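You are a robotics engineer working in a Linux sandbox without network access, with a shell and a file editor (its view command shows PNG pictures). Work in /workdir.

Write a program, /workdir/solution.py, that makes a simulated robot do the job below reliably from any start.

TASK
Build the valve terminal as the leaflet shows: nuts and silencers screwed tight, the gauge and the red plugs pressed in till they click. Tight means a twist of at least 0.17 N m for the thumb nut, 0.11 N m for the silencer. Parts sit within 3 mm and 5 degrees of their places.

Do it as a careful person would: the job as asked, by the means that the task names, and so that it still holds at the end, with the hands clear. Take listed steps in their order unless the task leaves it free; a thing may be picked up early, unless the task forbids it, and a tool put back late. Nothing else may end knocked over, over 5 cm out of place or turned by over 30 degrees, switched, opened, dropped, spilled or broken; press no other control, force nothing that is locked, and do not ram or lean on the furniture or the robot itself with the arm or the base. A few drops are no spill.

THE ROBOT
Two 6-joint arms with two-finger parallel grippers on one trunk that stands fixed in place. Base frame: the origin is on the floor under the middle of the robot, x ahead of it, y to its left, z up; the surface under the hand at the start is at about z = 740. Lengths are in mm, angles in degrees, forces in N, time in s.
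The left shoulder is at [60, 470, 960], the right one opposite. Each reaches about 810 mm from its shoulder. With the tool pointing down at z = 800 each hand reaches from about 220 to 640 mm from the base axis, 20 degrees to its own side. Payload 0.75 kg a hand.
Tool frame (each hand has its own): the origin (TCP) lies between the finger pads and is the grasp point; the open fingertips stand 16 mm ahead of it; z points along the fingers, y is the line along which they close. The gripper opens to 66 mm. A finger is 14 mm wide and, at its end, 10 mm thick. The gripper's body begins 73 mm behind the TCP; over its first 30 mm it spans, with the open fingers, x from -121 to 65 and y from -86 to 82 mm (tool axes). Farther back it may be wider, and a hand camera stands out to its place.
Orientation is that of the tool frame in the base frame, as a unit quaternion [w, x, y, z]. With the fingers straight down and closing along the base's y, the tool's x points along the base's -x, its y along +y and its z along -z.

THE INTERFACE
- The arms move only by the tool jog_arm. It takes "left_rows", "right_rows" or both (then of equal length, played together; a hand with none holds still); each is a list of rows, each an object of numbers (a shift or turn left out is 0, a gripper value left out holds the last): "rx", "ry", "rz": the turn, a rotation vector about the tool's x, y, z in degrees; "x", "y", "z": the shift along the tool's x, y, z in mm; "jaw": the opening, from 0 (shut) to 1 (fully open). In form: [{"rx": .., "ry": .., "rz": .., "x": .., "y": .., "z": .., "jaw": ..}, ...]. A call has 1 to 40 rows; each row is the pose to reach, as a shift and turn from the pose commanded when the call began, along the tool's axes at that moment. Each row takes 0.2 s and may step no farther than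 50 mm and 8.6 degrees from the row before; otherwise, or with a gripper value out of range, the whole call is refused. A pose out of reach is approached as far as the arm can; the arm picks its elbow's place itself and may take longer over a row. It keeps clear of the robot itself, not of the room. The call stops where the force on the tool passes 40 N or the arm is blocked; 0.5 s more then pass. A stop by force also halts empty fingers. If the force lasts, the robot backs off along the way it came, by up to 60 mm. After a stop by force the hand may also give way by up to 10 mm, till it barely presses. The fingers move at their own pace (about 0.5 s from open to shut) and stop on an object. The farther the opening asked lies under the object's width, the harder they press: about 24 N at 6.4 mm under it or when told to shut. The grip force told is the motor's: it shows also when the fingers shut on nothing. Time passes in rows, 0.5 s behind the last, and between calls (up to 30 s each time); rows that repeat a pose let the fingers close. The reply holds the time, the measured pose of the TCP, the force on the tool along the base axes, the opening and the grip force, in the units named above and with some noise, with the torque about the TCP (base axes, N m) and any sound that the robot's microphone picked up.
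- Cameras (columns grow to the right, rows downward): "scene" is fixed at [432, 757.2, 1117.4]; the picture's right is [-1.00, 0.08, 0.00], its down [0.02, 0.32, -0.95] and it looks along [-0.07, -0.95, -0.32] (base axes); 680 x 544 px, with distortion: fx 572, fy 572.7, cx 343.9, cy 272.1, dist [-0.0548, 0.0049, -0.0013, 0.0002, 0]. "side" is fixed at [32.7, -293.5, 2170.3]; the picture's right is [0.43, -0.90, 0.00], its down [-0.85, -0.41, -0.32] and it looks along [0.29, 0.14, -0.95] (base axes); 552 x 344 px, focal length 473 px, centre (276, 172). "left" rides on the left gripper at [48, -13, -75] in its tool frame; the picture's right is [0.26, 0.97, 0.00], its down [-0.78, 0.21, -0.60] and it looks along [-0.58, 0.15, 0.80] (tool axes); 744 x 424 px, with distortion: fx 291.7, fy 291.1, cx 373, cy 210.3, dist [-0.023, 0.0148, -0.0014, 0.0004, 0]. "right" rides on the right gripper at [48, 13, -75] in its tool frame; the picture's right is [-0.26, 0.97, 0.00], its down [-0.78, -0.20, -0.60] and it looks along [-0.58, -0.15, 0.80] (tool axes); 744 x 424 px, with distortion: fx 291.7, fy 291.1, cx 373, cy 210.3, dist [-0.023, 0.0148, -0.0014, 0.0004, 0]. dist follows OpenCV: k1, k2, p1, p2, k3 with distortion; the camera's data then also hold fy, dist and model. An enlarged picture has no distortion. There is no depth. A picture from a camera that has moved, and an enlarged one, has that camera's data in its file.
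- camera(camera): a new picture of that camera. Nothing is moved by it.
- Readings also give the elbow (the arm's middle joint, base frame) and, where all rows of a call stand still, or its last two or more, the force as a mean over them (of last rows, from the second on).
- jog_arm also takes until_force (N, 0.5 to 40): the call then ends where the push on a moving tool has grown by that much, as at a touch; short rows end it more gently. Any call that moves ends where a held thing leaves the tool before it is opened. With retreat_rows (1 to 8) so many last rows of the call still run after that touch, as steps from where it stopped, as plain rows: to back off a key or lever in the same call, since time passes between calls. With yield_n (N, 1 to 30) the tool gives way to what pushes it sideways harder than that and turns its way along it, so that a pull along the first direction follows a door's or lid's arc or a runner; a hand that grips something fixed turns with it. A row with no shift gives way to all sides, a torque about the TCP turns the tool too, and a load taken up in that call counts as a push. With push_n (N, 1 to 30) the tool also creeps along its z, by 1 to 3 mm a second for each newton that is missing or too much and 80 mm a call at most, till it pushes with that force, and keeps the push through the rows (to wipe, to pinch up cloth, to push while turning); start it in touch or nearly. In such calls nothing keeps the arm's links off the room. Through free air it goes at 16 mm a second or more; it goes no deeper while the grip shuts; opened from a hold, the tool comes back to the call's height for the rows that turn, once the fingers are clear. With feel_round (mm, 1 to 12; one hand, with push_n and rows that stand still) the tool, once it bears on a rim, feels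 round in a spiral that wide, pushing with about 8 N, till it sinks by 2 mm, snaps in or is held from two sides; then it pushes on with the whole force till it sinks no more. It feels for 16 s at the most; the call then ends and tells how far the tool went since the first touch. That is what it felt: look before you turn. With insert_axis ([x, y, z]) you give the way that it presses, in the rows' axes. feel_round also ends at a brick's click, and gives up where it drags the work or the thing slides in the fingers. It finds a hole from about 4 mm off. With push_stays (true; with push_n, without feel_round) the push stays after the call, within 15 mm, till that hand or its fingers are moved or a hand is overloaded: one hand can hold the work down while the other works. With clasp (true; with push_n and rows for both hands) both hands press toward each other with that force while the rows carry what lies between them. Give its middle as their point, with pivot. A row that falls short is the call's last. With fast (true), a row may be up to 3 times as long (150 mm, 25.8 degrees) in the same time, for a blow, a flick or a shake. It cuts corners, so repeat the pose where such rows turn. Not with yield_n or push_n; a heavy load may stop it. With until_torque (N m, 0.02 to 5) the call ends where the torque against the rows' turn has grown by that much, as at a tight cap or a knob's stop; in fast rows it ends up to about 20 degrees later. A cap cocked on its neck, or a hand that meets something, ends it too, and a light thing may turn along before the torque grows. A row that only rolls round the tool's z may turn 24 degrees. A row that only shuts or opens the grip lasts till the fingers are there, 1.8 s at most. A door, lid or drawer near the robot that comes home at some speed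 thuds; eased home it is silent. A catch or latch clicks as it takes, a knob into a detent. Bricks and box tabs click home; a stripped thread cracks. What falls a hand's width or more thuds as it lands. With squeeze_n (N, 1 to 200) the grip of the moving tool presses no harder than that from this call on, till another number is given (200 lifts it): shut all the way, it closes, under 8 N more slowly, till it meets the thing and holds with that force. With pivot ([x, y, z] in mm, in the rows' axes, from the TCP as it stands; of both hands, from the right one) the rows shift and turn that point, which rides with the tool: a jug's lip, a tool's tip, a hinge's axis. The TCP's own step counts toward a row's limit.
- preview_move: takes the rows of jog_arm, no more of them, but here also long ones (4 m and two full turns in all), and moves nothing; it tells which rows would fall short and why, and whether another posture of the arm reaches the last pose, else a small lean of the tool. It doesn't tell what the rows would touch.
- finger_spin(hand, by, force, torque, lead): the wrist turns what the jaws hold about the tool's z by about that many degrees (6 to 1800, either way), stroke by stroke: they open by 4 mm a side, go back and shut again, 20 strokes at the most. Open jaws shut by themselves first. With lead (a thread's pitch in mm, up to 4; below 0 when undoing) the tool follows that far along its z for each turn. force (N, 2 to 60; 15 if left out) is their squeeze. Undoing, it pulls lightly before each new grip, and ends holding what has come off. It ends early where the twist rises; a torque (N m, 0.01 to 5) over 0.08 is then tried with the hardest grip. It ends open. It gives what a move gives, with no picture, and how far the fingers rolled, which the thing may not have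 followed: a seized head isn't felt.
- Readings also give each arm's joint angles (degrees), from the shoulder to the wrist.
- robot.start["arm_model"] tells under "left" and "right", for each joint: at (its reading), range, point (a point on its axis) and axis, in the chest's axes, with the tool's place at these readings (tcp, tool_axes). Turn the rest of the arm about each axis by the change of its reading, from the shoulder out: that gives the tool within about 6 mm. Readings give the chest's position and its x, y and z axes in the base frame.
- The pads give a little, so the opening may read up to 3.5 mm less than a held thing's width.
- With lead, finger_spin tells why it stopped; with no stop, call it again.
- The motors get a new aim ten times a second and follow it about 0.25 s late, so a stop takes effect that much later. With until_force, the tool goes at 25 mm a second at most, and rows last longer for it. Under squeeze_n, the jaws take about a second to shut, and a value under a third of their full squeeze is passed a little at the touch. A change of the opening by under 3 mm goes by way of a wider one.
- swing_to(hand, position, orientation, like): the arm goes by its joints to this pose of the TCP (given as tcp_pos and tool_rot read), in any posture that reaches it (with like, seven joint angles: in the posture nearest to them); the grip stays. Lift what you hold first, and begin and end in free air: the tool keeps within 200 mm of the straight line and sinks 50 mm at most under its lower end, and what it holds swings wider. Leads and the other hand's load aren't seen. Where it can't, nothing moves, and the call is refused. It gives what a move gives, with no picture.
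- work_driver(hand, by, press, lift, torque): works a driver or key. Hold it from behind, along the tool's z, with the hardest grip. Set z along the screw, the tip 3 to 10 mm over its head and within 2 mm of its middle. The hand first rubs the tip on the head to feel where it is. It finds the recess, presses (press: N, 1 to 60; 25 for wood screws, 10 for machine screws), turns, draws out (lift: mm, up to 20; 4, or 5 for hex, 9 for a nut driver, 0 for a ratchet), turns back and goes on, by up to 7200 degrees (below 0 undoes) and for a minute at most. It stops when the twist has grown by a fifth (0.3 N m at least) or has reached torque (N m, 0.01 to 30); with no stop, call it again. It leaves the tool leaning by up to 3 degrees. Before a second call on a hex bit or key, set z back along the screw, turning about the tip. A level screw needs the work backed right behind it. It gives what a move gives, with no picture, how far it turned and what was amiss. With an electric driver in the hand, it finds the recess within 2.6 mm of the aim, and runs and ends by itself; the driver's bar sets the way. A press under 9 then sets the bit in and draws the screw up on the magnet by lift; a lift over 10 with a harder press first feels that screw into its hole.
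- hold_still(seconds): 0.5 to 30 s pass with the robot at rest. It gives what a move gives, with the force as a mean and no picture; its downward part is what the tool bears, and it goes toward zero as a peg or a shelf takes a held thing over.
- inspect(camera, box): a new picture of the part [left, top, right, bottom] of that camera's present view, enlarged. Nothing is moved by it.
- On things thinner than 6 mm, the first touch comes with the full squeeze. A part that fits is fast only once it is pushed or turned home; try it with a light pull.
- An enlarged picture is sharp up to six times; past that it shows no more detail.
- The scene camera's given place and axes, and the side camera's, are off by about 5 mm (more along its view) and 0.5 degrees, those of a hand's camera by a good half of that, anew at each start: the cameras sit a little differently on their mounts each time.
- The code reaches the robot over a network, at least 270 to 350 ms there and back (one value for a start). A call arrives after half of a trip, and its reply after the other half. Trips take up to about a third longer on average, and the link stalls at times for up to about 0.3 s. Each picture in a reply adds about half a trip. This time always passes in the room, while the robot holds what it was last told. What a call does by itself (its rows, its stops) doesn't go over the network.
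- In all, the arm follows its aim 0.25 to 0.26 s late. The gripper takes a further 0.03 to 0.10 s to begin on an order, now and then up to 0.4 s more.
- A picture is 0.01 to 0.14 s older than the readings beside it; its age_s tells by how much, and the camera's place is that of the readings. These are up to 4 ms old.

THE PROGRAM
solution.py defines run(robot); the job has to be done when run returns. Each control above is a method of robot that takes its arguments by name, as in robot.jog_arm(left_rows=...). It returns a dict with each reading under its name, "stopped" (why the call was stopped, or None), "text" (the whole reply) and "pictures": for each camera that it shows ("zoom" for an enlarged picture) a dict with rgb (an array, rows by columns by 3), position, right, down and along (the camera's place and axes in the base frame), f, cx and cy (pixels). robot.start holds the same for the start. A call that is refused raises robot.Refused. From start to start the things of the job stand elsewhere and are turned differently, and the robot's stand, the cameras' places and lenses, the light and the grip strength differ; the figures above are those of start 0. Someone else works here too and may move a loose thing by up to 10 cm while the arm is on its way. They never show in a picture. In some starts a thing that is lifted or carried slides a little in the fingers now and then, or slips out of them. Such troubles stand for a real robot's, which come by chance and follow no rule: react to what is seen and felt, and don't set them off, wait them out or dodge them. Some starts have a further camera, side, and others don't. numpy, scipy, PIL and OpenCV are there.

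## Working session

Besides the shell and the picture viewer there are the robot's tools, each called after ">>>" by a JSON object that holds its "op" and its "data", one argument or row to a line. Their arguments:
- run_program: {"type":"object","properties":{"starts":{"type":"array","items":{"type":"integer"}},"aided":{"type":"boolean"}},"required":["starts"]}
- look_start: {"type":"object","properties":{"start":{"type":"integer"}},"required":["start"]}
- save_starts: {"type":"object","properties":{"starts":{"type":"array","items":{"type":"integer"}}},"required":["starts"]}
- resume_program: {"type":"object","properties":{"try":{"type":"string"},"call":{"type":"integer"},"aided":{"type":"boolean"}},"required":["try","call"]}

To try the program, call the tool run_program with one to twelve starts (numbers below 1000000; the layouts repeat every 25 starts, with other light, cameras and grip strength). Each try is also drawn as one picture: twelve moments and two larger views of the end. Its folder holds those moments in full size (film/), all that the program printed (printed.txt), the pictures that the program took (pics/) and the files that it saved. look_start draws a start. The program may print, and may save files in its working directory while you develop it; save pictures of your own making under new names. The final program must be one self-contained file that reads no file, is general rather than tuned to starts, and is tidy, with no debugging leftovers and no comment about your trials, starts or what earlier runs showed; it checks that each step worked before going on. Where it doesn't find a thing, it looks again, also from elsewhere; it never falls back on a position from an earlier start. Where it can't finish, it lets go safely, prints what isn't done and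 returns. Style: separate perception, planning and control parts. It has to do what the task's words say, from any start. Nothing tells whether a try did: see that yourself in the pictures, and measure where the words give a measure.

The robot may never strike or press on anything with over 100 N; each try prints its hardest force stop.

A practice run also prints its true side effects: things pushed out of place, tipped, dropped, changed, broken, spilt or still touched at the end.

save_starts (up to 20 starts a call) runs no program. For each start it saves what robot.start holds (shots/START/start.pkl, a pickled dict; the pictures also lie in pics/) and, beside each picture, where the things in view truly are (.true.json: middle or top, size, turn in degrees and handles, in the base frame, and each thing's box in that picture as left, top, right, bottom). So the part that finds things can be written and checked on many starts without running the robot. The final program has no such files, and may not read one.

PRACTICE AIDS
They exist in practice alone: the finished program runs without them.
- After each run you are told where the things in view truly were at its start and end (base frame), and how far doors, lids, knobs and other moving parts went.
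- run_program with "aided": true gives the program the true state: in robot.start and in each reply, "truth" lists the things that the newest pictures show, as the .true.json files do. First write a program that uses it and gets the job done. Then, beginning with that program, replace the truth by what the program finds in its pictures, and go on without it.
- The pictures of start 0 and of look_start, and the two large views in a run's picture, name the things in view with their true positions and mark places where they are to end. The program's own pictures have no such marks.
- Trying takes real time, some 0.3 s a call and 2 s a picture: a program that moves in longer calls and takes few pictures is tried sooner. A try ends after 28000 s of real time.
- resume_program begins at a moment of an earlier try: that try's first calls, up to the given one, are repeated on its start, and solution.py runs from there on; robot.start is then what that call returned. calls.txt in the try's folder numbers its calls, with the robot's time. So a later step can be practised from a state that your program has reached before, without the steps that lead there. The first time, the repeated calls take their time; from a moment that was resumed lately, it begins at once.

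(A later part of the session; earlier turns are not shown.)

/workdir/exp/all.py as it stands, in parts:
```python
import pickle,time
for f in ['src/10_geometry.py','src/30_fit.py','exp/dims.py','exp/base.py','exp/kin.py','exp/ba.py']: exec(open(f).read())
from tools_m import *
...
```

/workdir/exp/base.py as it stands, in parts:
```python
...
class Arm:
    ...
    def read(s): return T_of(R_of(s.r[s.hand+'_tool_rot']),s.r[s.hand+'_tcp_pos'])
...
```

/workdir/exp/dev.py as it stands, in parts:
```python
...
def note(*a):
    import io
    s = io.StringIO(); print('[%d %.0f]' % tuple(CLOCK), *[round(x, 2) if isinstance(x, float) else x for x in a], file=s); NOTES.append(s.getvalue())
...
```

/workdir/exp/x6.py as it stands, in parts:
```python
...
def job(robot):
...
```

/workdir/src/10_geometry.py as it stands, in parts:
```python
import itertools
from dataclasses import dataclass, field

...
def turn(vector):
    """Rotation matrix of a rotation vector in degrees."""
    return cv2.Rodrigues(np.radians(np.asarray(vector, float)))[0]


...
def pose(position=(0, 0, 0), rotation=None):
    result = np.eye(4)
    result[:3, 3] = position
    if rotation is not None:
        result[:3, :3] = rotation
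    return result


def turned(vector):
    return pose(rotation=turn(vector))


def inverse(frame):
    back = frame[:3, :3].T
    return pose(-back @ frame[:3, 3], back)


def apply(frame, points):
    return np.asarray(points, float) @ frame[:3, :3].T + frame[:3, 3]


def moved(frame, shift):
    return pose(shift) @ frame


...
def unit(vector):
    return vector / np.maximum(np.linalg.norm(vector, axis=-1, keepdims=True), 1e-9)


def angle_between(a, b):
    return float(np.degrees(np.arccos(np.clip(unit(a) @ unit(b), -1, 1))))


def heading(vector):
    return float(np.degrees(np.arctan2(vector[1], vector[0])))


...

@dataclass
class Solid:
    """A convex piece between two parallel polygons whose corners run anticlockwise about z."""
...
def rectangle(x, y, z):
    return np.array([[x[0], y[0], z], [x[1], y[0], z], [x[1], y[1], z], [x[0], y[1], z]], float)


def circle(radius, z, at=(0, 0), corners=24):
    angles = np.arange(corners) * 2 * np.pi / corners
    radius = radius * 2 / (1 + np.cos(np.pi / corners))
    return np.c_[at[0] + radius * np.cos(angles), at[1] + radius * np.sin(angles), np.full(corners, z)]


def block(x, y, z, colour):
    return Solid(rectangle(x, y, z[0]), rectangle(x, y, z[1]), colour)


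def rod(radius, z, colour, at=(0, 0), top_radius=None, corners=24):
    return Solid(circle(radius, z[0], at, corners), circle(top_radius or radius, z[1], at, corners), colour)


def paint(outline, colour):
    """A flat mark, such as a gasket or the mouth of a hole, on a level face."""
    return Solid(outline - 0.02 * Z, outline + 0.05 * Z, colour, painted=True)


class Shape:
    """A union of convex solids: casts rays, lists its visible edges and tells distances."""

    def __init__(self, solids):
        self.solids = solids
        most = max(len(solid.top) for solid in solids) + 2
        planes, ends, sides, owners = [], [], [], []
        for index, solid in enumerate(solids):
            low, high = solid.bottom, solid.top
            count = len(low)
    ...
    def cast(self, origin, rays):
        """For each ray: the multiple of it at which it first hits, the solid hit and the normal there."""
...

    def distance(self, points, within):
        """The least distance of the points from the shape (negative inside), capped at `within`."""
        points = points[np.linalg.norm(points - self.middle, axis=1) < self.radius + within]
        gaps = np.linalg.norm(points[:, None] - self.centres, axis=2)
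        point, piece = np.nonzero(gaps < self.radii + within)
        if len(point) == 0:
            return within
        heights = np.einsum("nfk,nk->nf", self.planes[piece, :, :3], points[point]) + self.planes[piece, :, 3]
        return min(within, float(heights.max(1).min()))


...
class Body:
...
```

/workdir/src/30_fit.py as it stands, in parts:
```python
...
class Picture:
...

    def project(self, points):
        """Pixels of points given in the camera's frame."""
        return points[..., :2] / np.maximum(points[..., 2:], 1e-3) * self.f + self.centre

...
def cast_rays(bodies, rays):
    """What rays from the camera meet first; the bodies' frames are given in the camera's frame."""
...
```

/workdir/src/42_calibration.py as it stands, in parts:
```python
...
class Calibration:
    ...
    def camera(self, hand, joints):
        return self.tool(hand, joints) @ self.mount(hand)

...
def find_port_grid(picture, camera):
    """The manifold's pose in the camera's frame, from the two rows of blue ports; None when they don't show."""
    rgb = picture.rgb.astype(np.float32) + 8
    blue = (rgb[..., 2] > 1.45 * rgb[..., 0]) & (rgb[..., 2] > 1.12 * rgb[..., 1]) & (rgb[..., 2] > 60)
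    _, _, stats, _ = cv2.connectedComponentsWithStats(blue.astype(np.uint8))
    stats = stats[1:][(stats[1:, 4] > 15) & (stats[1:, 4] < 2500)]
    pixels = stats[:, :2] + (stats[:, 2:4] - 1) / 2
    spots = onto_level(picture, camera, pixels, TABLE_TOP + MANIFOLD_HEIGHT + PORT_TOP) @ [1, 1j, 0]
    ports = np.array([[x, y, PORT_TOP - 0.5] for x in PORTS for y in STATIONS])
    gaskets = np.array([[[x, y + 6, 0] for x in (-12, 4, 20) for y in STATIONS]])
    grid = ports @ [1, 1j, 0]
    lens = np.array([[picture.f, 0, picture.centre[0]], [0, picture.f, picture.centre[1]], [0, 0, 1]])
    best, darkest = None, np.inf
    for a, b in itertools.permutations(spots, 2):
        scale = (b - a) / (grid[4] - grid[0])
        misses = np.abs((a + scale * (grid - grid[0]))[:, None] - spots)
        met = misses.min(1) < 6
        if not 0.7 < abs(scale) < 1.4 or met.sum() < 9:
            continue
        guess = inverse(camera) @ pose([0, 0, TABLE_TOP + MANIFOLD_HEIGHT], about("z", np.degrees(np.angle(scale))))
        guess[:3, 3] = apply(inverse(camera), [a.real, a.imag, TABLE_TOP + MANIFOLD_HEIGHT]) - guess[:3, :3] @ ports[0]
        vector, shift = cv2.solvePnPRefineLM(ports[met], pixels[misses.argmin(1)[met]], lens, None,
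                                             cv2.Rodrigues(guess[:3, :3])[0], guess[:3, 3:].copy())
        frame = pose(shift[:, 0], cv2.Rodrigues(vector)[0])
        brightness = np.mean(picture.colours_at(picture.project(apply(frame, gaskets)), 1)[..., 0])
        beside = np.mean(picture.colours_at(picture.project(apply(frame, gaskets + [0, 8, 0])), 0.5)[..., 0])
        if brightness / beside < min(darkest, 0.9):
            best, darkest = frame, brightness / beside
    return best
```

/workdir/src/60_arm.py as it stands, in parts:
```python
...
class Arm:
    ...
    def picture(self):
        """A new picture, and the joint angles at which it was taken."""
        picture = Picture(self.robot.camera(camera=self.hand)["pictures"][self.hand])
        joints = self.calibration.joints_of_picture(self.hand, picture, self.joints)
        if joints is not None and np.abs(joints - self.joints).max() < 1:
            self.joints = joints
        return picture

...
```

>>> {"op": "run_program", "data": {
  "starts": [37,38,39,41,42,44,45,48],
  "aided": true
}}

```text
start 37: the program ran to its end; ended at 88 s after 36 calls; force stops 0; side effects: none; picture: runs/019_start37/film.png
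truly, at the start (base frame, mm): solenoid valve middle [462.0, 115.0, 763.0], turned 174.0 degrees; solenoid valve middle [321.0, -62.0, 763.0], turned -176.0 degrees; blanking block middle [401.0, 178.0, 757.0], turned 143.0 degrees; solenoid valve middle [552.0, 202.0, 763.0], turned 68.0 degrees; solenoid valve middle [638.0, 145.0, 763.0], turned 171.0 degrees; clamp bar middle [570.0, 32.0, 745.0], turned -89.0 degrees; thumb nut middle [522.0, -246.0, 749.0], turned 10.0 degrees; silencer middle [514.0, -164.0, 762.0], turned -177.0 degrees; blanking plug middle [613.0, -515.0, 754.0], turned 132.0 degrees; thumb nut middle [535.0, -118.0, 749.0], turned 98.0 degrees; silencer middle [597.0, -360.0, 762.0], turned 163.0 degrees; blanking plug middle [559.0, -247.0, 754.0], turned 166.0 degrees; pressure gauge middle [491.0, -319.0, 758.0], turned 89.0 degrees
truly, at the end (base frame, mm): solenoid valve middle [462.0, 115.0, 763.0], turned 174.0 degrees; solenoid valve middle [321.0, -62.0, 763.0], turned -176.0 degrees; blanking block middle [401.0, 178.0, 757.0], turned 143.0 degrees; solenoid valve middle [552.0, 202.0, 763.0], turned 68.0 degrees; solenoid valve middle [638.0, 145.0, 763.0], turned 171.0 degrees; clamp bar middle [570.0, 32.0, 745.0], turned -89.0 degrees; thumb nut middle [522.0, -246.0, 749.0], turned 10.0 degrees; silencer middle [514.0, -164.0, 762.0], turned -177.0 degrees; blanking plug middle [613.0, -515.0, 754.0], turned 132.0 degrees; thumb nut middle [535.0, -118.0, 749.0], turned 98.0 degrees; silencer middle [597.0, -360.0, 762.0], turned 163.0 degrees; blanking plug middle [559.0, -247.0, 754.0], turned 166.0 degrees; pressure gauge middle [491.0, -319.0, 758.0], turned 89.0 degrees; light sensor middle [603.0, 452.0, 770.0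], turned -90.0 degrees; leaflet middle [800.0, -17.0, 873.0], turned -95.0 degrees; reflector middle [659.0, 452.0, 773.0], turned -90.0 degrees
Traceback (most recent call last):
  File "solution.py", line 879, in dev_run
    try: job(rec)
         ~~~^^^^^
  File "solution.py", line 1011, in job
    transit(A, view_pose(C, h, apply(F, [-80, -100, 30]), 300, 15, 0, 280)); P = A.picture()
    ~~~~~~~^^^^^^^^^^^^^^^^^^^^^^^^^^^^^^^^^^^^^^^^^^^^^^^^^^^^^^^^^^^^^^^^
  File "solution.py", line 893, in transit
    q = A.joints_for(T); n = int(np.abs(q - A.joints).max() / 7) + 2
  File "solution.py", line 725, in joints_for
    raise Blocked("out of reach")
<run_path>.Blocked: out of reach

start 38: the program ran to its end; ended at 112 s after 49 calls; force stops 0; side effects: none; picture: runs/019_start38/film.png
truly, at the start (base frame, mm): solenoid valve middle [505.0, -73.0, 763.0], turned 144.0 degrees; solenoid valve middle [382.0, 137.0, 763.0], turned 120.0 degrees; blanking block middle [345.0, 217.0, 757.0], turned -25.0 degrees; solenoid valve middle [651.0, 183.0, 763.0], turned -133.0 degrees; solenoid valve middle [472.0, 117.0, 763.0], turned -65.0 degrees; clamp bar middle [600.0, -30.0, 745.0], turned 85.0 degrees; thumb nut middle [636.0, -350.0, 749.0], turned -175.0 degrees; silencer middle [654.0, -499.0, 762.0], turned -139.0 degrees; blanking plug middle [495.0, -143.0, 754.0], turned -150.0 degrees; thumb nut middle [636.0, -257.0, 749.0], turned 118.0 degrees; silencer middle [342.0, -385.0, 762.0], turned -70.0 degrees; blanking plug middle [494.0, -171.0, 746.0], turned 105.0 degrees; pressure gauge middle [541.0, -302.0, 757.0], turned -101.0 degrees; leaflet middle [779.0, -242.0, 873.0], turned -90.0 degrees
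truly, at the end (base frame, mm): solenoid valve middle [505.0, -73.0, 763.0], turned 144.0 degrees; solenoid valve middle [382.0, 137.0, 763.0], turned 120.0 degrees; blanking block middle [345.0, 217.0, 757.0], turned -25.0 degrees; solenoid valve middle [651.0, 183.0, 763.0], turned -133.0 degrees; solenoid valve middle [472.0, 117.0, 763.0], turned -65.0 degrees; clamp bar middle [600.0, -30.0, 745.0], turned 85.0 degrees; thumb nut middle [636.0, -350.0, 749.0], turned -175.0 degrees; silencer middle [654.0, -499.0, 762.0], turned -139.0 degrees; blanking plug middle [495.0, -143.0, 754.0], turned -150.0 degrees; thumb nut middle [636.0, -257.0, 749.0], turned 118.0 degrees; silencer middle [342.0, -385.0, 762.0], turned -70.0 degrees; blanking plug middle [494.0, -171.0, 746.0], turned 105.0 degrees; pressure gauge middle [541.0, -302.0, 757.0], turned -101.0 degrees; light sensor middle [604.0, 452.0, 770.0], turned -90.0 degrees; reflector middle [659.0, 452.0, 773.0], turned -90.0 degrees

start 39: the program ran to its end; ended at 111 s after 49 calls; force stops 0; side effects: none; picture: runs/019_start39/film.png
truly, at the start (base frame, mm): solenoid valve middle [450.0, 174.0, 763.0], turned -87.0 degrees; solenoid valve middle [737.0, 171.0, 763.0], turned 58.0 degrees; blanking block middle [468.0, 240.0, 757.0], turned 133.0 degrees; solenoid valve middle [376.0, 221.0, 763.0], turned -20.0 degrees; solenoid valve middle [622.0, 26.0, 763.0], turned 113.0 degrees; clamp bar middle [553.0, -52.0, 745.0], turned 94.0 degrees; thumb nut middle [577.0, 199.0, 749.0], turned -22.0 degrees; silencer middle [512.0, -274.0, 762.0], turned -114.0 degrees; blanking plug middle [366.0, -478.0, 754.0], turned 180.0 degrees; thumb nut middle [330.0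, -331.0, 749.0], turned 107.0 degrees; silencer middle [344.0, -418.0, 762.0], turned 165.0 degrees; blanking plug middle [387.0, -515.0, 754.0], turned 165.0 degrees; pressure gauge middle [599.0, -272.0, 757.0], turned 35.0 degrees
truly, at the end (base frame, mm): solenoid valve middle [450.0, 174.0, 763.0], turned -87.0 degrees; solenoid valve middle [737.0, 171.0, 763.0], turned 58.0 degrees; blanking block middle [468.0, 240.0, 757.0], turned 133.0 degrees; solenoid valve middle [376.0, 221.0, 763.0], turned -20.0 degrees; solenoid valve middle [622.0, 26.0, 763.0], turned 113.0 degrees; clamp bar middle [553.0, -52.0, 745.0], turned 94.0 degrees; thumb nut middle [577.0, 199.0, 749.0], turned -22.0 degrees; silencer middle [512.0, -274.0, 762.0], turned -114.0 degrees; blanking plug middle [366.0, -478.0, 754.0], turned 180.0 degrees; thumb nut middle [330.0, -331.0, 749.0], turned 107.0 degrees; silencer middle [344.0, -418.0, 762.0], turned 165.0 degrees; blanking plug middle [387.0, -515.0, 754.0], turned 165.0 degrees; pressure gauge middle [599.0, -272.0, 757.0], turned 35.0 degrees; light sensor middle [604.0, 502.0, 770.0], turned -90.0 degrees; reflector middle [659.0, 502.0, 773.0], turned -90.0 degrees

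start 41: the program ran to its end; ended at 111 s after 49 calls; force stops 0; side effects: none; picture: runs/019_start41/film.png
truly, at the start (base frame, mm): solenoid valve middle [631.0, 217.0, 763.0], turned 5.0 degrees; solenoid valve middle [357.0, 222.0, 763.0], turned -50.0 degrees; blanking block middle [524.0, -30.0, 757.0], turned -166.0 degrees; solenoid valve middle [351.0, 130.0, 763.0], turned -153.0 degrees; solenoid valve middle [613.0, 64.0, 763.0], turned 97.0 degrees; clamp bar middle [496.0, 226.0, 745.0], turned -102.0 degrees; thumb nut middle [582.0, -488.0, 749.0], turned -55.0 degrees; silencer middle [503.0, -116.0, 762.0], turned 98.0 degrees; blanking plug middle [572.0, -166.0, 754.0], turned 162.0 degrees; thumb nut middle [633.0, -372.0, 749.0], turned -161.0 degrees; silencer middle [615.0, -413.0, 750.0], turned -86.0 degrees; blanking plug middle [429.0, -522.0, 754.0], turned -173.0 degrees; pressure gauge middle [332.0, -384.0, 757.0], turned -28.0 degrees
truly, at the end (base frame, mm): solenoid valve middle [631.0, 217.0, 763.0], turned 5.0 degrees; solenoid valve middle [357.0, 222.0, 763.0], turned -50.0 degrees; blanking block middle [524.0, -30.0, 757.0], turned -166.0 degrees; solenoid valve middle [351.0, 130.0, 763.0], turned -153.0 degrees; solenoid valve middle [613.0, 64.0, 763.0], turned 97.0 degrees; clamp bar middle [496.0, 226.0, 745.0], turned -102.0 degrees; thumb nut middle [582.0, -488.0, 749.0], turned -55.0 degrees; silencer middle [503.0, -116.0, 762.0], turned 98.0 degrees; blanking plug middle [572.0, -166.0, 754.0], turned 162.0 degrees; thumb nut middle [633.0, -372.0, 749.0], turned -161.0 degrees; silencer middle [615.0, -413.0, 750.0], turned -86.0 degrees; blanking plug middle [429.0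, -522.0, 754.0], turned -173.0 degrees; pressure gauge middle [332.0, -384.0, 757.0], turned -28.0 degrees; light sensor middle [604.0, 502.0, 770.0], turned -90.0 degrees; reflector middle [659.0, 502.0, 773.0], turned -90.0 degrees

start 42: the program ran to its end; ended at 85 s after 36 calls; force stops 0; side effects: none; picture: runs/019_start42/film.png
truly, at the start (base frame, mm): solenoid valve middle [563.0, 33.0, 763.0], turned -139.0 degrees; solenoid valve middle [502.0, -30.0, 763.0], turned -82.0 degrees; blanking block middle [556.0, 142.0, 757.0], turned -162.0 degrees; solenoid valve middle [305.0, 123.0, 763.0], turned -173.0 degrees; solenoid valve middle [506.0, 218.0, 763.0], turned 168.0 degrees; clamp bar middle [627.0, -59.0, 745.0], turned -96.0 degrees; thumb nut middle [625.0, 181.0, 749.0], turned -106.0 degrees; silencer middle [663.0, -415.0, 762.0], turned 115.0 degrees; blanking plug middle [503.0, -162.0, 754.0], turned 14.0 degrees; thumb nut middle [546.0, -148.0, 749.0], turned -81.0 degrees; silencer middle [502.0, -529.0, 762.0], turned 72.0 degrees; blanking plug middle [667.0, -262.0, 754.0], turned -69.0 degrees; pressure gauge middle [517.0, -239.0, 757.0], turned 39.0 degrees
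truly, at the end (base frame, mm): solenoid valve middle [563.0, 33.0, 763.0], turned -139.0 degrees; solenoid valve middle [502.0, -30.0, 763.0], turned -82.0 degrees; blanking block middle [556.0, 142.0, 757.0], turned -162.0 degrees; solenoid valve middle [305.0, 123.0, 763.0], turned -173.0 degrees; solenoid valve middle [506.0, 218.0, 763.0], turned 168.0 degrees; clamp bar middle [627.0, -59.0, 745.0], turned -96.0 degrees; thumb nut middle [625.0, 181.0, 749.0], turned -106.0 degrees; silencer middle [663.0, -415.0, 762.0], turned 115.0 degrees; blanking plug middle [503.0, -162.0, 754.0], turned 14.0 degrees; thumb nut middle [546.0, -148.0, 749.0], turned -81.0 degrees; silencer middle [502.0, -529.0, 762.0], turned 72.0 degrees; blanking plug middle [667.0, -262.0, 754.0], turned -69.0 degrees; pressure gauge middle [517.0, -239.0, 757.0], turned 39.0 degrees; light sensor middle [604.0, 502.0, 770.0], turned -90.0 degrees; leaflet middle [816.0, -56.0, 873.0], turned -82.0 degrees; reflector middle [659.0, 502.0, 773.0], turned -90.0 degrees
Traceback (most recent call last):
  File "solution.py", line 879, in dev_run
    try: job(rec)
         ~~~^^^^^
  File "solution.py", line 1011, in job
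    transit(A, view_pose(C, h, apply(F, [-80, -100, 30]), 300, 15, 0, 280)); P = A.picture()
    ~~~~~~~^^^^^^^^^^^^^^^^^^^^^^^^^^^^^^^^^^^^^^^^^^^^^^^^^^^^^^^^^^^^^^^^
  File "solution.py", line 893, in transit
    q = A.joints_for(T); n = int(np.abs(q - A.joints).max() / 7) + 2
  File "solution.py", line 725, in joints_for
    raise Blocked("out of reach")
<run_path>.Blocked: out of reach

start 44: the program ran to its end; ended at 88 s after 36 calls; force stops 0; side effects: none; picture: runs/019_start44/film.png
truly, at the start (base frame, mm): solenoid valve middle [607.0, 91.0, 763.0], turned 19.0 degrees; solenoid valve middle [454.0, 171.0, 763.0], turned 49.0 degrees; blanking block middle [439.0, 252.0, 757.0], turned 55.0 degrees; solenoid valve middle [612.0, 164.0, 763.0], turned 120.0 degrees; solenoid valve middle [358.0, 209.0, 763.0], turned 65.0 degrees; clamp bar middle [596.0, -107.0, 745.0], turned -70.0 degrees; thumb nut middle [540.0, -242.0, 749.0], turned 102.0 degrees; silencer middle [506.0, -162.0, 762.0], turned 114.0 degrees; blanking plug middle [572.0, -409.0, 754.0], turned 126.0 degrees; thumb nut middle [500.0, -57.0, 749.0], turned -99.0 degrees; silencer middle [727.0, -349.0, 762.0], turned -117.0 degrees; blanking plug middle [480.0, -480.0, 754.0], turned 178.0 degrees; pressure gauge middle [347.0, -322.0, 757.0], turned -59.0 degrees
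truly, at the end (base frame, mm): solenoid valve middle [607.0, 91.0, 763.0], turned 19.0 degrees; solenoid valve middle [454.0, 171.0, 763.0], turned 49.0 degrees; blanking block middle [439.0, 252.0, 757.0], turned 55.0 degrees; solenoid valve middle [612.0, 164.0, 763.0], turned 120.0 degrees; solenoid valve middle [358.0, 209.0, 763.0], turned 65.0 degrees; clamp bar middle [596.0, -107.0, 745.0], turned -70.0 degrees; thumb nut middle [540.0, -242.0, 749.0], turned 102.0 degrees; silencer middle [506.0, -162.0, 762.0], turned 114.0 degrees; blanking plug middle [572.0, -409.0, 754.0], turned 126.0 degrees; thumb nut middle [500.0, -57.0, 749.0], turned -99.0 degrees; silencer middle [727.0, -349.0, 762.0], turned -117.0 degrees; blanking plug middle [480.0, -480.0, 754.0], turned 178.0 degrees; pressure gauge middle [347.0, -322.0, 757.0], turned -59.0 degrees; light sensor middle [604.0, 502.0, 770.0], turned -90.0 degrees; leaflet middle [810.0, -38.0, 873.0], turned -82.0 degrees; reflector middle [659.0, 502.0, 773.0], turned -90.0 degrees
Traceback (most recent call last):
  File "solution.py", line 879, in dev_run
    try: job(rec)
         ~~~^^^^^
  File "solution.py", line 1011, in job
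    transit(A, view_pose(C, h, apply(F, [-80, -100, 30]), 300, 15, 0, 280)); P = A.picture()
    ~~~~~~~^^^^^^^^^^^^^^^^^^^^^^^^^^^^^^^^^^^^^^^^^^^^^^^^^^^^^^^^^^^^^^^^
  File "solution.py", line 893, in transit
    q = A.joints_for(T); n = int(np.abs(q - A.joints).max() / 7) + 2
  File "solution.py", line 725, in joints_for
    raise Blocked("out of reach")
<run_path>.Blocked: out of reach

start 45: the program ran to its end; ended at 109 s after 49 calls; force stops 0; side effects: none; picture: runs/019_start45/film.png
truly, at the start (base frame, mm): solenoid valve middle [513.0, 208.0, 763.0], turned 120.0 degrees; solenoid valve middle [490.0, 133.0, 763.0], turned 31.0 degrees; blanking block middle [616.0, 255.0, 757.0], turned -110.0 degrees; solenoid valve middle [349.0, 175.0, 763.0], turned 81.0 degrees; solenoid valve middle [416.0, 207.0, 763.0], turned 176.0 degrees; clamp bar middle [573.0, -8.0, 745.0], turned 79.0 degrees; thumb nut middle [534.0, -258.0, 749.0], turned -86.0 degrees; silencer middle [359.0, -537.0, 762.0], turned 6.0 degrees; blanking plug middle [326.0, -241.0, 754.0], turned 173.0 degrees; thumb nut middle [583.0, -157.0, 749.0], turned 41.0 degrees; silencer middle [488.0, -530.0, 762.0], turned -75.0 degrees; blanking plug middle [516.0, -30.0, 754.0], turned 70.0 degrees; pressure gauge middle [337.0, -347.0, 757.0], turned -165.0 degrees; leaflet middle [789.0, -209.0, 873.0], turned -73.0 degrees
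truly, at the end (base frame, mm): solenoid valve middle [513.0, 208.0, 763.0], turned 120.0 degrees; solenoid valve middle [490.0, 133.0, 763.0], turned 31.0 degrees; blanking block middle [616.0, 255.0, 757.0], turned -110.0 degrees; solenoid valve middle [349.0, 175.0, 763.0], turned 81.0 degrees; solenoid valve middle [416.0, 207.0, 763.0], turned 176.0 degrees; clamp bar middle [573.0, -8.0, 745.0], turned 79.0 degrees; thumb nut middle [534.0, -258.0, 749.0], turned -86.0 degrees; silencer middle [359.0, -537.0, 762.0], turned 6.0 degrees; blanking plug middle [326.0, -241.0, 754.0], turned 173.0 degrees; thumb nut middle [583.0, -157.0, 749.0], turned 41.0 degrees; silencer middle [488.0, -530.0, 762.0], turned -75.0 degrees; blanking plug middle [516.0, -30.0, 754.0], turned 70.0 degrees; pressure gauge middle [337.0, -347.0, 757.0], turned -165.0 degrees; light sensor middle [604.0, 502.0, 770.0], turned -90.0 degrees; reflector middle [659.0, 502.0, 773.0], turned -90.0 degrees

start 48: the program ran to its end; ended at 111 s after 49 calls; force stops 0; side effects: none; picture: runs/019_start48/film.png
truly, at the start (base frame, mm): solenoid valve middle [539.0, 80.0, 763.0], turned 15.0 degrees; solenoid valve middle [538.0, 247.0, 763.0], turned -163.0 degrees; blanking block middle [499.0, -16.0, 757.0], turned -3.0 degrees; solenoid valve middle [374.0, 229.0, 763.0], turned 144.0 degrees; solenoid valve middle [636.0, 209.0, 763.0], turned -93.0 degrees; clamp bar middle [604.0, -19.0, 745.0], turned -98.0 degrees; thumb nut middle [533.0, -93.0, 749.0], turned 116.0 degrees; silencer middle [590.0, -266.0, 762.0], turned 78.0 degrees; blanking plug middle [431.0, -471.0, 754.0], turned 126.0 degrees; thumb nut middle [515.0, -219.0, 749.0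], turned 77.0 degrees; silencer middle [601.0, -462.0, 762.0], turned -114.0 degrees; blanking plug middle [561.0, -179.0, 754.0], turned -69.0 degrees; pressure gauge middle [347.0, -352.0, 757.0], turned 171.0 degrees
truly, at the end (base frame, mm): solenoid valve middle [539.0, 80.0, 763.0], turned 15.0 degrees; solenoid valve middle [538.0, 247.0, 763.0], turned -163.0 degrees; blanking block middle [499.0, -16.0, 757.0], turned -3.0 degrees; solenoid valve middle [374.0, 229.0, 763.0], turned 144.0 degrees; solenoid valve middle [636.0, 209.0, 763.0], turned -93.0 degrees; clamp bar middle [604.0, -19.0, 745.0], turned -98.0 degrees; thumb nut middle [533.0, -93.0, 749.0], turned 116.0 degrees; silencer middle [590.0, -266.0, 762.0], turned 78.0 degrees; blanking plug middle [431.0, -471.0, 754.0], turned 126.0 degrees; thumb nut middle [515.0, -219.0, 749.0], turned 77.0 degrees; silencer middle [601.0, -462.0, 762.0], turned -114.0 degrees; blanking plug middle [561.0, -179.0, 754.0], turned -69.0 degrees; pressure gauge middle [347.0, -352.0, 757.0], turned 171.0 degrees; light sensor middle [604.0, 502.0, 770.0], turned -90.0 degrees; reflector middle [659.0, 502.0, 773.0], turned -90.0 degrees
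```

```bash
cd /workdir && cp -r src src_old && ./py - <<'EOF'
import re
s=open('src/10_geometry.py').read()
a=s.index('    def distance(self, points, within):'); b=s.index('@dataclass\nclass Body')
s=s[:a].rstrip()+'\n\n\n'+s[b:]
s=s.replace('"""A union of convex solids: casts rays, lists its visible edges and tells distances."""','"""A union of convex solids that casts rays and lists its visible edges."""')
s=s.replace('from dataclasses import dataclass, field','from dataclasses import dataclass')
s=s.replace('''def inverse(frame):''','''def yawed(angle):
    return turned(angle * Z)


def inverse(frame):''')
s=s.replace('''@dataclass
class Solid:''','''def turn_between(a, b):
    """The smallest turn that brings direction a onto direction b, as a rotation matrix."""
    axis = np.cross(a, b)
    return turn(angle_between(a, b) * (unit(axis) if np.linalg.norm(axis) > 1e-9 else Y))


def grid(*lines):
    """All combinations of the values, one to a row."""
    return np.stack(np.meshgrid(*lines, indexing="ij"), -1).reshape(-1, len(lines)).astype(float)


def span(reach, step):
    return np.arange(-round(reach / step), round(reach / step) + 1) * step


@dataclass
class Solid:''')
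open('src/10_geometry.py','w').write(s)
EOF
cat > src/20_parts.py <<'EOF'


# ======================================================================================
# The things of the job. A part's origin is the middle of its foot; z is up when it stands.
# The station's origin lies on the manifold's top face under the middle valve, with the ports toward -x.
# ======================================================================================

FULL_OPENING = 66.0
TABLE_TOP = 740.0
MANIFOLD_HEIGHT = 36.0
VALVE_PLACES = (56.0, 28.0, 0.0, -28.0, -56.0)
PORTS = (-47.0, -71.0)
PORT_TOP = 10.0
PIN_TOP = 7.5
STUDS = ((-10.0, 90.0), (-10.0, -90.0))
STUD_TOP = 53.5
EXHAUSTS = ((12.0, -140.0), (-66.0, -140.0))
GAUGE_PORT = (-27.0, -180.0)
MAT_X, MAT_Y = (-130.0, 550.0), (-800.0, 360.0)

MAT, ALUMINIUM, STEEL, GREY = (98, 125, 112), (200, 200, 198), (150, 150, 140), (162, 167, 169)
DARK, BLACK, WHITE, HOLE = (68, 69, 71), (48, 48, 49), (216, 216, 214), (85, 85, 80)
BLUE, GREEN, ORANGE, RED = (64, 126, 196), (70, 152, 90), (208, 98, 66), (188, 48, 52)
BRASS, OLIVE, BRONZE, YELLOW = (164, 139, 68), (88, 102, 52), (158, 116, 68), (210, 165, 40)


def manifold_shape():
    solids = [block((-84, 34), (-204, 110), (-30, 0), ALUMINIUM),
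              block((-90, 42), (-233, 139), (-MANIFOLD_HEIGHT, -30), DARK)]
    for y in VALVE_PLACES:
        solids.append(paint(rectangle((-26, 26), (y - 10.5, y + 10.5), 0), DARK))
        solids += [paint(circle(2.2, 0.05, (x, y), 12), STEEL) for x in (2, -4, -10)]
        solids += [rod(2, (0, PIN_TOP), HOLE, (x, y), 1.2, 12) for x in (-19, 12)]
        for x in PORTS:
            solids += [rod(6.8, (0, 8), ALUMINIUM, (x, y), corners=16), rod(7.2, (8, PORT_TOP), BLUE, (x, y)),
                       paint(circle(3.3, PORT_TOP, (x, y), 16), HOLE)]
    solids += [rod(3, (0, STUD_TOP), STEEL, at, corners=16) for at in STUDS]
    solids += [paint(circle(5.2, 0, at), HOLE) for at in EXHAUSTS]
    return Shape(solids + [paint(circle(4.4, 0, GAUGE_PORT), HOLE)])


def leaflet_shape():
    """A board that leans back along x, cut into level strips."""
    rims = [rectangle((x - 96, x - 92), (-210, 210), x * 265 / 188) for x in np.linspace(0, 188, 20)]
    return Shape([Solid(low, high, WHITE) for low, high in zip(rims, rims[1:])])


def valve_shape(colour):
    return Shape([block((3.8, 27), (-10.7, 10.7), (30, 45.3), colour), block((-27, 27), (-11, 11), (0, 30), GREY),
                  block((-27.6, -27), (-10, 10), (3, 25.7), BLACK), paint(circle(2, 45.3, (20.7, 0), 12), YELLOW)])


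def finger_solids(opening):
    """Both fingers in the tool's frame, from their tips back to the gripper's body."""
    sections = [(16.6, 5.2, 0.4, 2.3), (-24, 17.4, 3.5, 19), (-34, 25, 5, 25), (-60, 30, 7, 27)]
    solids = []
    for side in (1, -1):
        rings = [rectangle((-half, half), sorted([side * (opening / 2 + inner), side * (opening / 2 + outer)]), z)
                 for z, half, inner, outer in sections]
        solids += [Solid(back, front, BLACK) for front, back in zip(rings, rings[1:])]
    return solids


MANIFOLD = manifold_shape()
BENCH = Shape([block(MAT_X, MAT_Y, (-MANIFOLD_HEIGHT - 20, -MANIFOLD_HEIGHT), MAT),
               block((-30, 145), (-411, -294), (-MANIFOLD_HEIGHT, -20), GREY)])
LEAFLET = leaflet_shape()


@dataclass
class Pinch:
    """Where the pads may meet a part: the line along which they close, a point on it and the width there."""
    axis: np.ndarray
    point: tuple
    width: float


@dataclass(eq=False)
class Kind:
    """A sort of part. Its shape's first solid has the colour that gives it away.

    `ups` are its own directions that may point up when it rests, and `alike` is the turn about z
    after which it fits its seat just the same (0 for any turn)."""
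    name: str
    shape: Shape
    ups: tuple
    pinches: tuple
    alike: float
    is_round: bool = False

    def rests(self):
        """Its poses at rest on a level face, with its middle over the origin."""
        frames = [pose(rotation=turn_between(up, Z)) for up in self.ups]
        return [moved(frame, -np.r_[apply(frame, self.shape.middle)[:2], apply(frame, self.shape.corners)[:, 2].min()])
                for frame in frames]


def valve_kind(name, colour):
    return Kind(name, valve_shape(colour), (Z, Y, -Y, X, -X, np.array([0.445, 0, -0.895])),
                (Pinch(X, (0, 0, 22), 54), Pinch(Y, (0, 0, 20), 22)), 360)


BLUE_VALVE = valve_kind("blue valve", BLUE)
GREEN_VALVE = valve_kind("green valve", GREEN)
ORANGE_VALVE = valve_kind("orange valve", ORANGE)
BLANK = Kind("blanking block",
             Shape([block((-27, 27), (-11, 11), (0, 30), BLACK), block((8.2, 24.2), (-8.1, 8.1), (30, 33.4), WHITE)]),
             (Z, Y, -Y, X, -X, np.array([0.096, 0, -0.995])), (Pinch(X, (0, 0, 22), 54), Pinch(Y, (0, 0, 18), 22)), 360)
BAR = Kind("clamp bar",
           Shape([block((-8, 8), (-102, 102), (0, 10), BRASS)]
                 + [paint(circle(3.7, 10, (0, y)), (70, 55, 25)) for y in (90, -90)]),
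           (Z, X), (Pinch(X, (0, 0, 6), 16), Pinch(Z, (0, 0, 5), 10)), 180)
NUT = Kind("thumb nut",
           Shape([rod(12.2, (4, 18.3), BLACK), rod(9.4, (0, 4), BLACK),
                  paint(circle(3.3, 18.3, corners=16), (8, 8, 8))]),
           (Z, X, -Z), (Pinch(Y, (0, 0, 12), 24.4),), 0, True)
SILENCER = Kind("silencer",
                Shape([rod(8.5, (22.5, 43.2), BRONZE, top_radius=6.3), rod(9.8, (7.6, 22.5), OLIVE),
                       rod(4.9, (0, 7.6), OLIVE), rod(6.3, (43.2, 45), BRONZE, top_radius=4.7)]),
                (Z, X), (Pinch(Y, (0, 0, 17), 19.6),), 0, True)
GAUGE = Kind("gauge",
             Shape([rod(17.9, (17, 34.8), BLACK, corners=32), rod(3.7, (0, 8), OLIVE), rod(6.4, (8, 17), OLIVE),
                    paint(circle(15.9, 34.8, corners=32), WHITE)]),
             (Z, X, -Z), (Pinch(Y, (0, 0, 26), 35.8),), 360, True)
PLUG = Kind("red plug",
            Shape([rod(6, (8.8, 25.6), RED), rod(2.8, (0, 8.8), RED), rod(6, (25.6, 27), RED, top_radius=4.7)]),
            (Z, X, -Z), (Pinch(Y, (0, 0, 19), 12),), 0, True)
KINDS = (BLUE_VALVE, GREEN_VALVE, ORANGE_VALVE, BAR, GAUGE, BLANK, SILENCER, PLUG, NUT)


@dataclass
class Step:
    """One part of the leaflet: its seat in the station, how far above it the part enters, and how it is fixed."""
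    kind: Kind
    where: str
    seat: np.ndarray
    entry: float
    fixing: str
    twist: float = 0.0


STEPS = (
    [Step(kind, f"on place {index + 1}", pose((0, VALVE_PLACES[index], 0)), PIN_TOP, "set")
     for kind, index in ((BLUE_VALVE, 0), (GREEN_VALVE, 1), (BLUE_VALVE, 3), (ORANGE_VALVE, 4), (BLANK, 2))]
    + [Step(BAR, "over the studs", pose((STUDS[0][0], 0, 30)), STUD_TOP - 30, "set")]
    + [Step(NUT, f"on the {side} stud", pose((*at, 40)), STUD_TOP - 40, "screw", 0.17)
       for side, at in zip(("left", "right"), STUDS)]
    + [Step(SILENCER, f"in the {side} exhaust", pose((*at, -7)), 7, "screw", 0.11)
       for side, at in zip(("far", "near"), EXHAUSTS)]
    + [Step(GAUGE, "in its port", pose((*GAUGE_PORT, -8)), 8, "press")]
    + [Step(PLUG, f"in the {side} port of the blanked place", pose((x, 0, 1.2)), PORT_TOP - 1.2, "press")
       for side, x in zip(("far", "near"), PORTS)])
EOF
./py - <<'EOF'
s=open('/workdir/src/30_fit.py').read()
s=s.replace('''    def project(self, points):
        """Pixels''','''    def mat_colour(self):
        """The colour in which the mat shows, or None when little of it does."""
        colours = self.rgb[::4, ::4].reshape(-1, 3).astype(float)
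        red, green, blue = colours.T
        mat = colours[(green > 1.1 * red) & (green < 1.65 * red) & (green > 0.97 * blue) & (green > 60)]
        return np.median(mat, axis=0) if len(mat) > 0.04 * len(colours) else None

    def balance(self, mat_colour):
        """Takes out the camera's brightness and colour cast."""
        rgb = self.rgb * (np.array(MAT) / mat_colour)
        glare = self.rgb.max(2) > 250
        rgb[glare] = rgb[glare].max(1, keepdims=True)
        self.rgb = np.clip(rgb.round(), 0, 255).astype(np.uint8)

    def project(self, points):
        """Pixels''')
open('/workdir/src/30_fit.py','w').write(s)
s=open('/workdir/src/42_calibration.py').read().replace('STATIONS','VALVE_PLACES')
open('/workdir/src/42_calibration.py','w').write(s)
EOF
cat > src/35_detect.py <<'EOF'


# ======================================================================================
# Perception: finding loose things in wide pictures
# ======================================================================================

PALETTE = np.array([MAT, ALUMINIUM, GREY, DARK, BLACK, WHITE, BLUE, GREEN, ORANGE, RED, BRASS, OLIVE, BRONZE], float)
SHADES = np.array([(0.62, 1.45), (0.25, 1.3), (0.28, 1.3), (0.25, 1.7), (0.2, 2.0), (0.4, 1.2)] + 7 * [(0.33, 1.3)])
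WORST_MISFIT = 90
UNKNOWN = -1


def palette_indices(colours):
    return np.linalg.norm(np.asarray(colours, float)[..., None, :] - PALETTE, axis=-1).argmin(-1)


def colour_misfits(rgb):
    """How badly each colour of the palette explains each pixel, in any shade that the light may give it."""
    rgb = cv2.GaussianBlur(rgb.astype(np.float32), (0, 0), 0.6)
    power = np.sum(rgb ** 2, 2)
    misfits = []
    for colour, shades in zip(PALETTE.astype(np.float32), SHADES.astype(np.float32)):
        along, strength = rgb @ colour, colour @ colour
        shade = np.clip(along / strength, *shades)
        doubt = 3 + 0.017 * np.sqrt(power) + 0.17 * shade * max(0, np.linalg.norm(colour - colour.mean()) - 20)
        misfits.append(np.clip(10 * (power - 2 * shade * along + shade ** 2 * strength) / doubt ** 2, 0, WORST_MISFIT))
    return np.array(misfits).astype(np.uint8)


class View:
    """A wide picture, with what each pixel should show of the things that are known so far."""

    def __init__(self, picture, camera):
        self.picture, self.camera, self.eye = picture, camera, camera[:3, 3]
        self.misfits = colour_misfits(picture.rgb)
        self.depth = np.full(picture.rgb.shape[:2], np.inf, np.float32)
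        self.expected = np.full(picture.rgb.shape[:2], UNKNOWN, np.int8)
        self._background = None

    def add(self, body, colours_known=True):
        seen = Body(body.shape, inverse(self.camera) @ body.frame)
        corners, size = apply(seen.frame, body.shape.corners), self.picture.size
        outline = self.picture.project(corners) if corners[:, 2].min() > 1 else np.array([0 * size, size])
        (left, top), (right, bottom) = (np.clip([outline.min(0), outline.max(0) + 2], 0, size) // 2).astype(int)
        if right <= left or bottom <= top or corners[:, 2].max() < 1:
            return
        hits = cast_rays([seen], self.picture.rays(2 * grid(range(top, bottom), range(left, right))[:, ::-1] + 0.5))
        colours = palette_indices(body.shape.colours)[hits.solid] if colours_known else np.full(len(hits.solid), UNKNOWN)
        depth, colours = (values.reshape(bottom - top, -1).repeat(2, 0).repeat(2, 1) for values in (hits.depth, colours))
        window = np.s_[2 * top:2 * bottom, 2 * left:2 * right]
        nearer = depth < self.depth[window]
        self.depth[window][nearer], self.expected[window][nearer] = depth[nearer], colours[nearer]
        self._background = None

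    @property
    def background(self):
        """How badly the known things explain each pixel; below zero where nothing can be told."""
        if self._background is None:
            self._background = np.full(self.expected.shape, WORST_MISFIT, np.int16)
            for index in np.unique(self.expected):
                reach = 11 if index == UNKNOWN else 5
                near = cv2.dilate((self.expected == index).astype(np.uint8), np.ones((reach, reach), np.uint8)) > 0
                self._background[near] = np.minimum(self._background[near],
                                                    -1 if index == UNKNOWN else self.misfits[index][near])
        return self._background

    def _look_up(self, points):
        seen = apply(inverse(self.camera), points)
        pixels = self.picture.project(seen).round()
        u, v = np.moveaxis(np.clip(pixels, 0, self.picture.size - 1).astype(int), -1, 0)
        return u, v, self.picture.shows(pixels) & (seen[..., 2] < self.depth[v, u] + 6) & (self.background[v, u] >= 0)

    def shows(self, points):
        return self._look_up(points)[2]

    def evidence(self, points, colours):
        """How much better things of these colours at these points would explain the picture, and how many show."""
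        u, v, shown = self._look_up(points)
        gain = (self.background[v, u] - self.misfits[colours, v, u]) / WORST_MISFIT
        return np.sum(gain * shown, -1), shown.sum(-1)

    def blobs(self, colour):
        """Directions from the eye toward the patches of this colour that nothing known explains."""
        mask = (self.misfits[palette_indices(colour)] < 0.35 * WORST_MISFIT) & (self.background > 0.6 * WORST_MISFIT)
        _, _, stats, middles = cv2.connectedComponentsWithStats(mask.astype(np.uint8))
        u, v = middles[1:].round().astype(int).T
        area = stats[1:, 4] * (np.minimum(self.depth[v, u], 600) / self.picture.f) ** 2
        chosen = (area > 45) & (stats[1:, 4] > 14)
        return self.picture.rays(middles[1:][chosen]) @ self.camera[:3, :3].T


def surface_points(shape, frame, eye, step):
    """Points of the shape that the eye sees, `step` mm apart across its view, and their colours."""
    eye = apply(inverse(frame), eye)
    along = unit(shape.middle - eye)
    across = turn_between(Z, along)[:, :2].T
    reach = 1.1 * np.abs((shape.corners - shape.middle) @ across.T).max(0)
    rays = shape.middle - eye + grid(span(reach[0], step), span(reach[1], step)) @ across
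    depth, solid, _ = shape.cast(eye, rays)
    hit = solid >= 0
    return apply(frame, eye + rays[hit] * depth[hit, None]), palette_indices(shape.colours)[solid[hit]]


@dataclass
class Match:
    """A pose of a thing; `score` is the area (mm²) of the pictures that it explains, `quality` the share."""
    frame: np.ndarray
    score: float
    quality: float


def best_match(views, shape, frames, shifts, step):
    """The best of these poses of the shape, each tried at all of the level shifts."""
    best = Match(frames[0], -np.inf, 0.0)
    for frame in frames:
        gain, shown, whole = np.zeros(len(shifts)), np.zeros(len(shifts)), 0
        for view in views:
            points, colours = surface_points(shape, frame, view.eye, step)
            more = view.evidence(points + shifts[:, None], colours)
            gain, shown, whole = gain + more[0], shown + more[1], max(whole, len(points))
        index = gain.argmax()
        if gain[index] * step ** 2 > best.score:
            best = Match(moved(frame, shifts[index]), gain[index] * step ** 2, gain[index] / max(shown[index], whole))
    return best


def refined(views, shape, match, yaws, reach, step):
    """The best pose near a match."""
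    middle = apply(match.frame, shape.middle)
    frames = [pose(middle) @ yawed(yaw) @ moved(match.frame, -middle) for yaw in yaws]
    return best_match(views, shape, frames, grid(span(reach, reach / 3), span(reach, reach / 3), [0]), step)


def clearest(views, point, count):
    """The views that show the most round this point, from the nearest."""
    around = point + grid(span(16, 8), span(16, 8), [0])
    merits = np.array([view.shows(around).mean() ** 2 / np.linalg.norm(point - view.eye) for view in views])
    return [views[index] for index in np.argsort(-merits)[:count] if merits[index] > 0]


def match_at_blob(views, kind, eye, ray, level):
    """The pose at rest on that level in which a part of this kind best explains a patch of its colour."""
    shape, matches = kind.shape, []
    views = clearest(views, eye + ray * (level + 15 - eye[2]) / ray[2], 3)
    turn_step, step = (6, 3.0) if kind is BAR else (20, max(1.8, shape.radius / 11))
    for rest in kind.rests():
        upright = kind.is_round and abs(rest[2, 2]) > 0.9
        frames = [yawed(yaw) @ rest for yaw in ([0] if upright else range(0, 180 if kind is BAR else 360, turn_step))]
        keys = [apply(frame, shape.centres[0]) for frame in frames]
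        frames = [moved(frame, eye + ray * (level + key[2] - eye[2]) / ray[2] - key) for frame, key in zip(frames, keys)]
        match = best_match(views, shape, frames, grid(span(8, 4), span(8, 4), [0]), step)
        for scale in (1.0, 0.5):
            if kind is BAR:
                match = best_match(views, shape, [match.frame], np.outer(span(90, 5), match.frame[:3, 1]), step)
            match = refined(views, shape, match, [0] if upright else scale * span(turn_step / 2, turn_step / 4),
                            5 * scale, step)
        matches.append(match)
        if match.quality > 0.72:
            break
    return max(matches, key=lambda match: match.score)


def find_parts(views, kind, count, levels_under):
    """Poses of at most `count` parts of this kind, which then count as known in the views.

    `levels_under(eye, ray)` gives the heights of the faces on which a thing seen that way may rest."""
    blobs = [(view.eye, ray) for view in views for ray in view.blobs(kind.shape.colours[0]) if ray[2] < -0.1]
    blobs.sort(key=lambda blob: unit(blob[1])[2])
    matches, tried = [], []
    for eye, ray in blobs:
        if any(np.linalg.norm(np.cross(unit(ray), point - eye)) < reach for point, reach in tried):
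            continue
        for level in levels_under(eye, ray):
            match = match_at_blob(views, kind, eye, ray, level)
            tried.append((eye + ray * (level + 15 - eye[2]) / ray[2], 8))
            if match.quality > 0.3:
                matches.append(match)
            if match.quality > 0.5:
                tried.append((apply(match.frame, kind.shape.centres[0]), kind.shape.radii[0] * 0.8))
    found = []
    while matches and len(found) < count:
        match = matches.pop(int(np.argmax([match.score * match.quality for match in matches])))
        middle = apply(match.frame, kind.shape.middle)
        again = best_match(clearest(views, middle, 5), kind.shape, [match.frame], np.zeros((1, 3)), 2.0)
        note('match', kind.name, middle, match.frame[2, :3], heading(match.frame[:, 0]), match.score, match.quality, again.quality)
        if again.quality > 0.3:
            found.append(match.frame)
            for view in views:
                view.add(Body(kind.shape, match.frame))
    return found


def find_leaflet(views, station):
    """The leaflet's pose; it stands somewhere behind the manifold and faces the robot."""
    behind = station @ pose((370, -60, -MANIFOLD_HEIGHT))
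    match = best_match(views, LEAFLET, [behind @ yawed(yaw) for yaw in span(36, 9)],
                       grid(span(140, 20), span(300, 30), [0]), 25)
    for scale in (1.0, 0.5, 0.2):
        match = refined(views, LEAFLET, match, scale * span(6, 2), 24 * scale, 12)
    note('leaflet', match.frame[:3, 3], heading(match.frame[:, 0]), match.quality)
    return match.frame if match.quality > 0.15 else None
EOF
```

```text
(no output)
```

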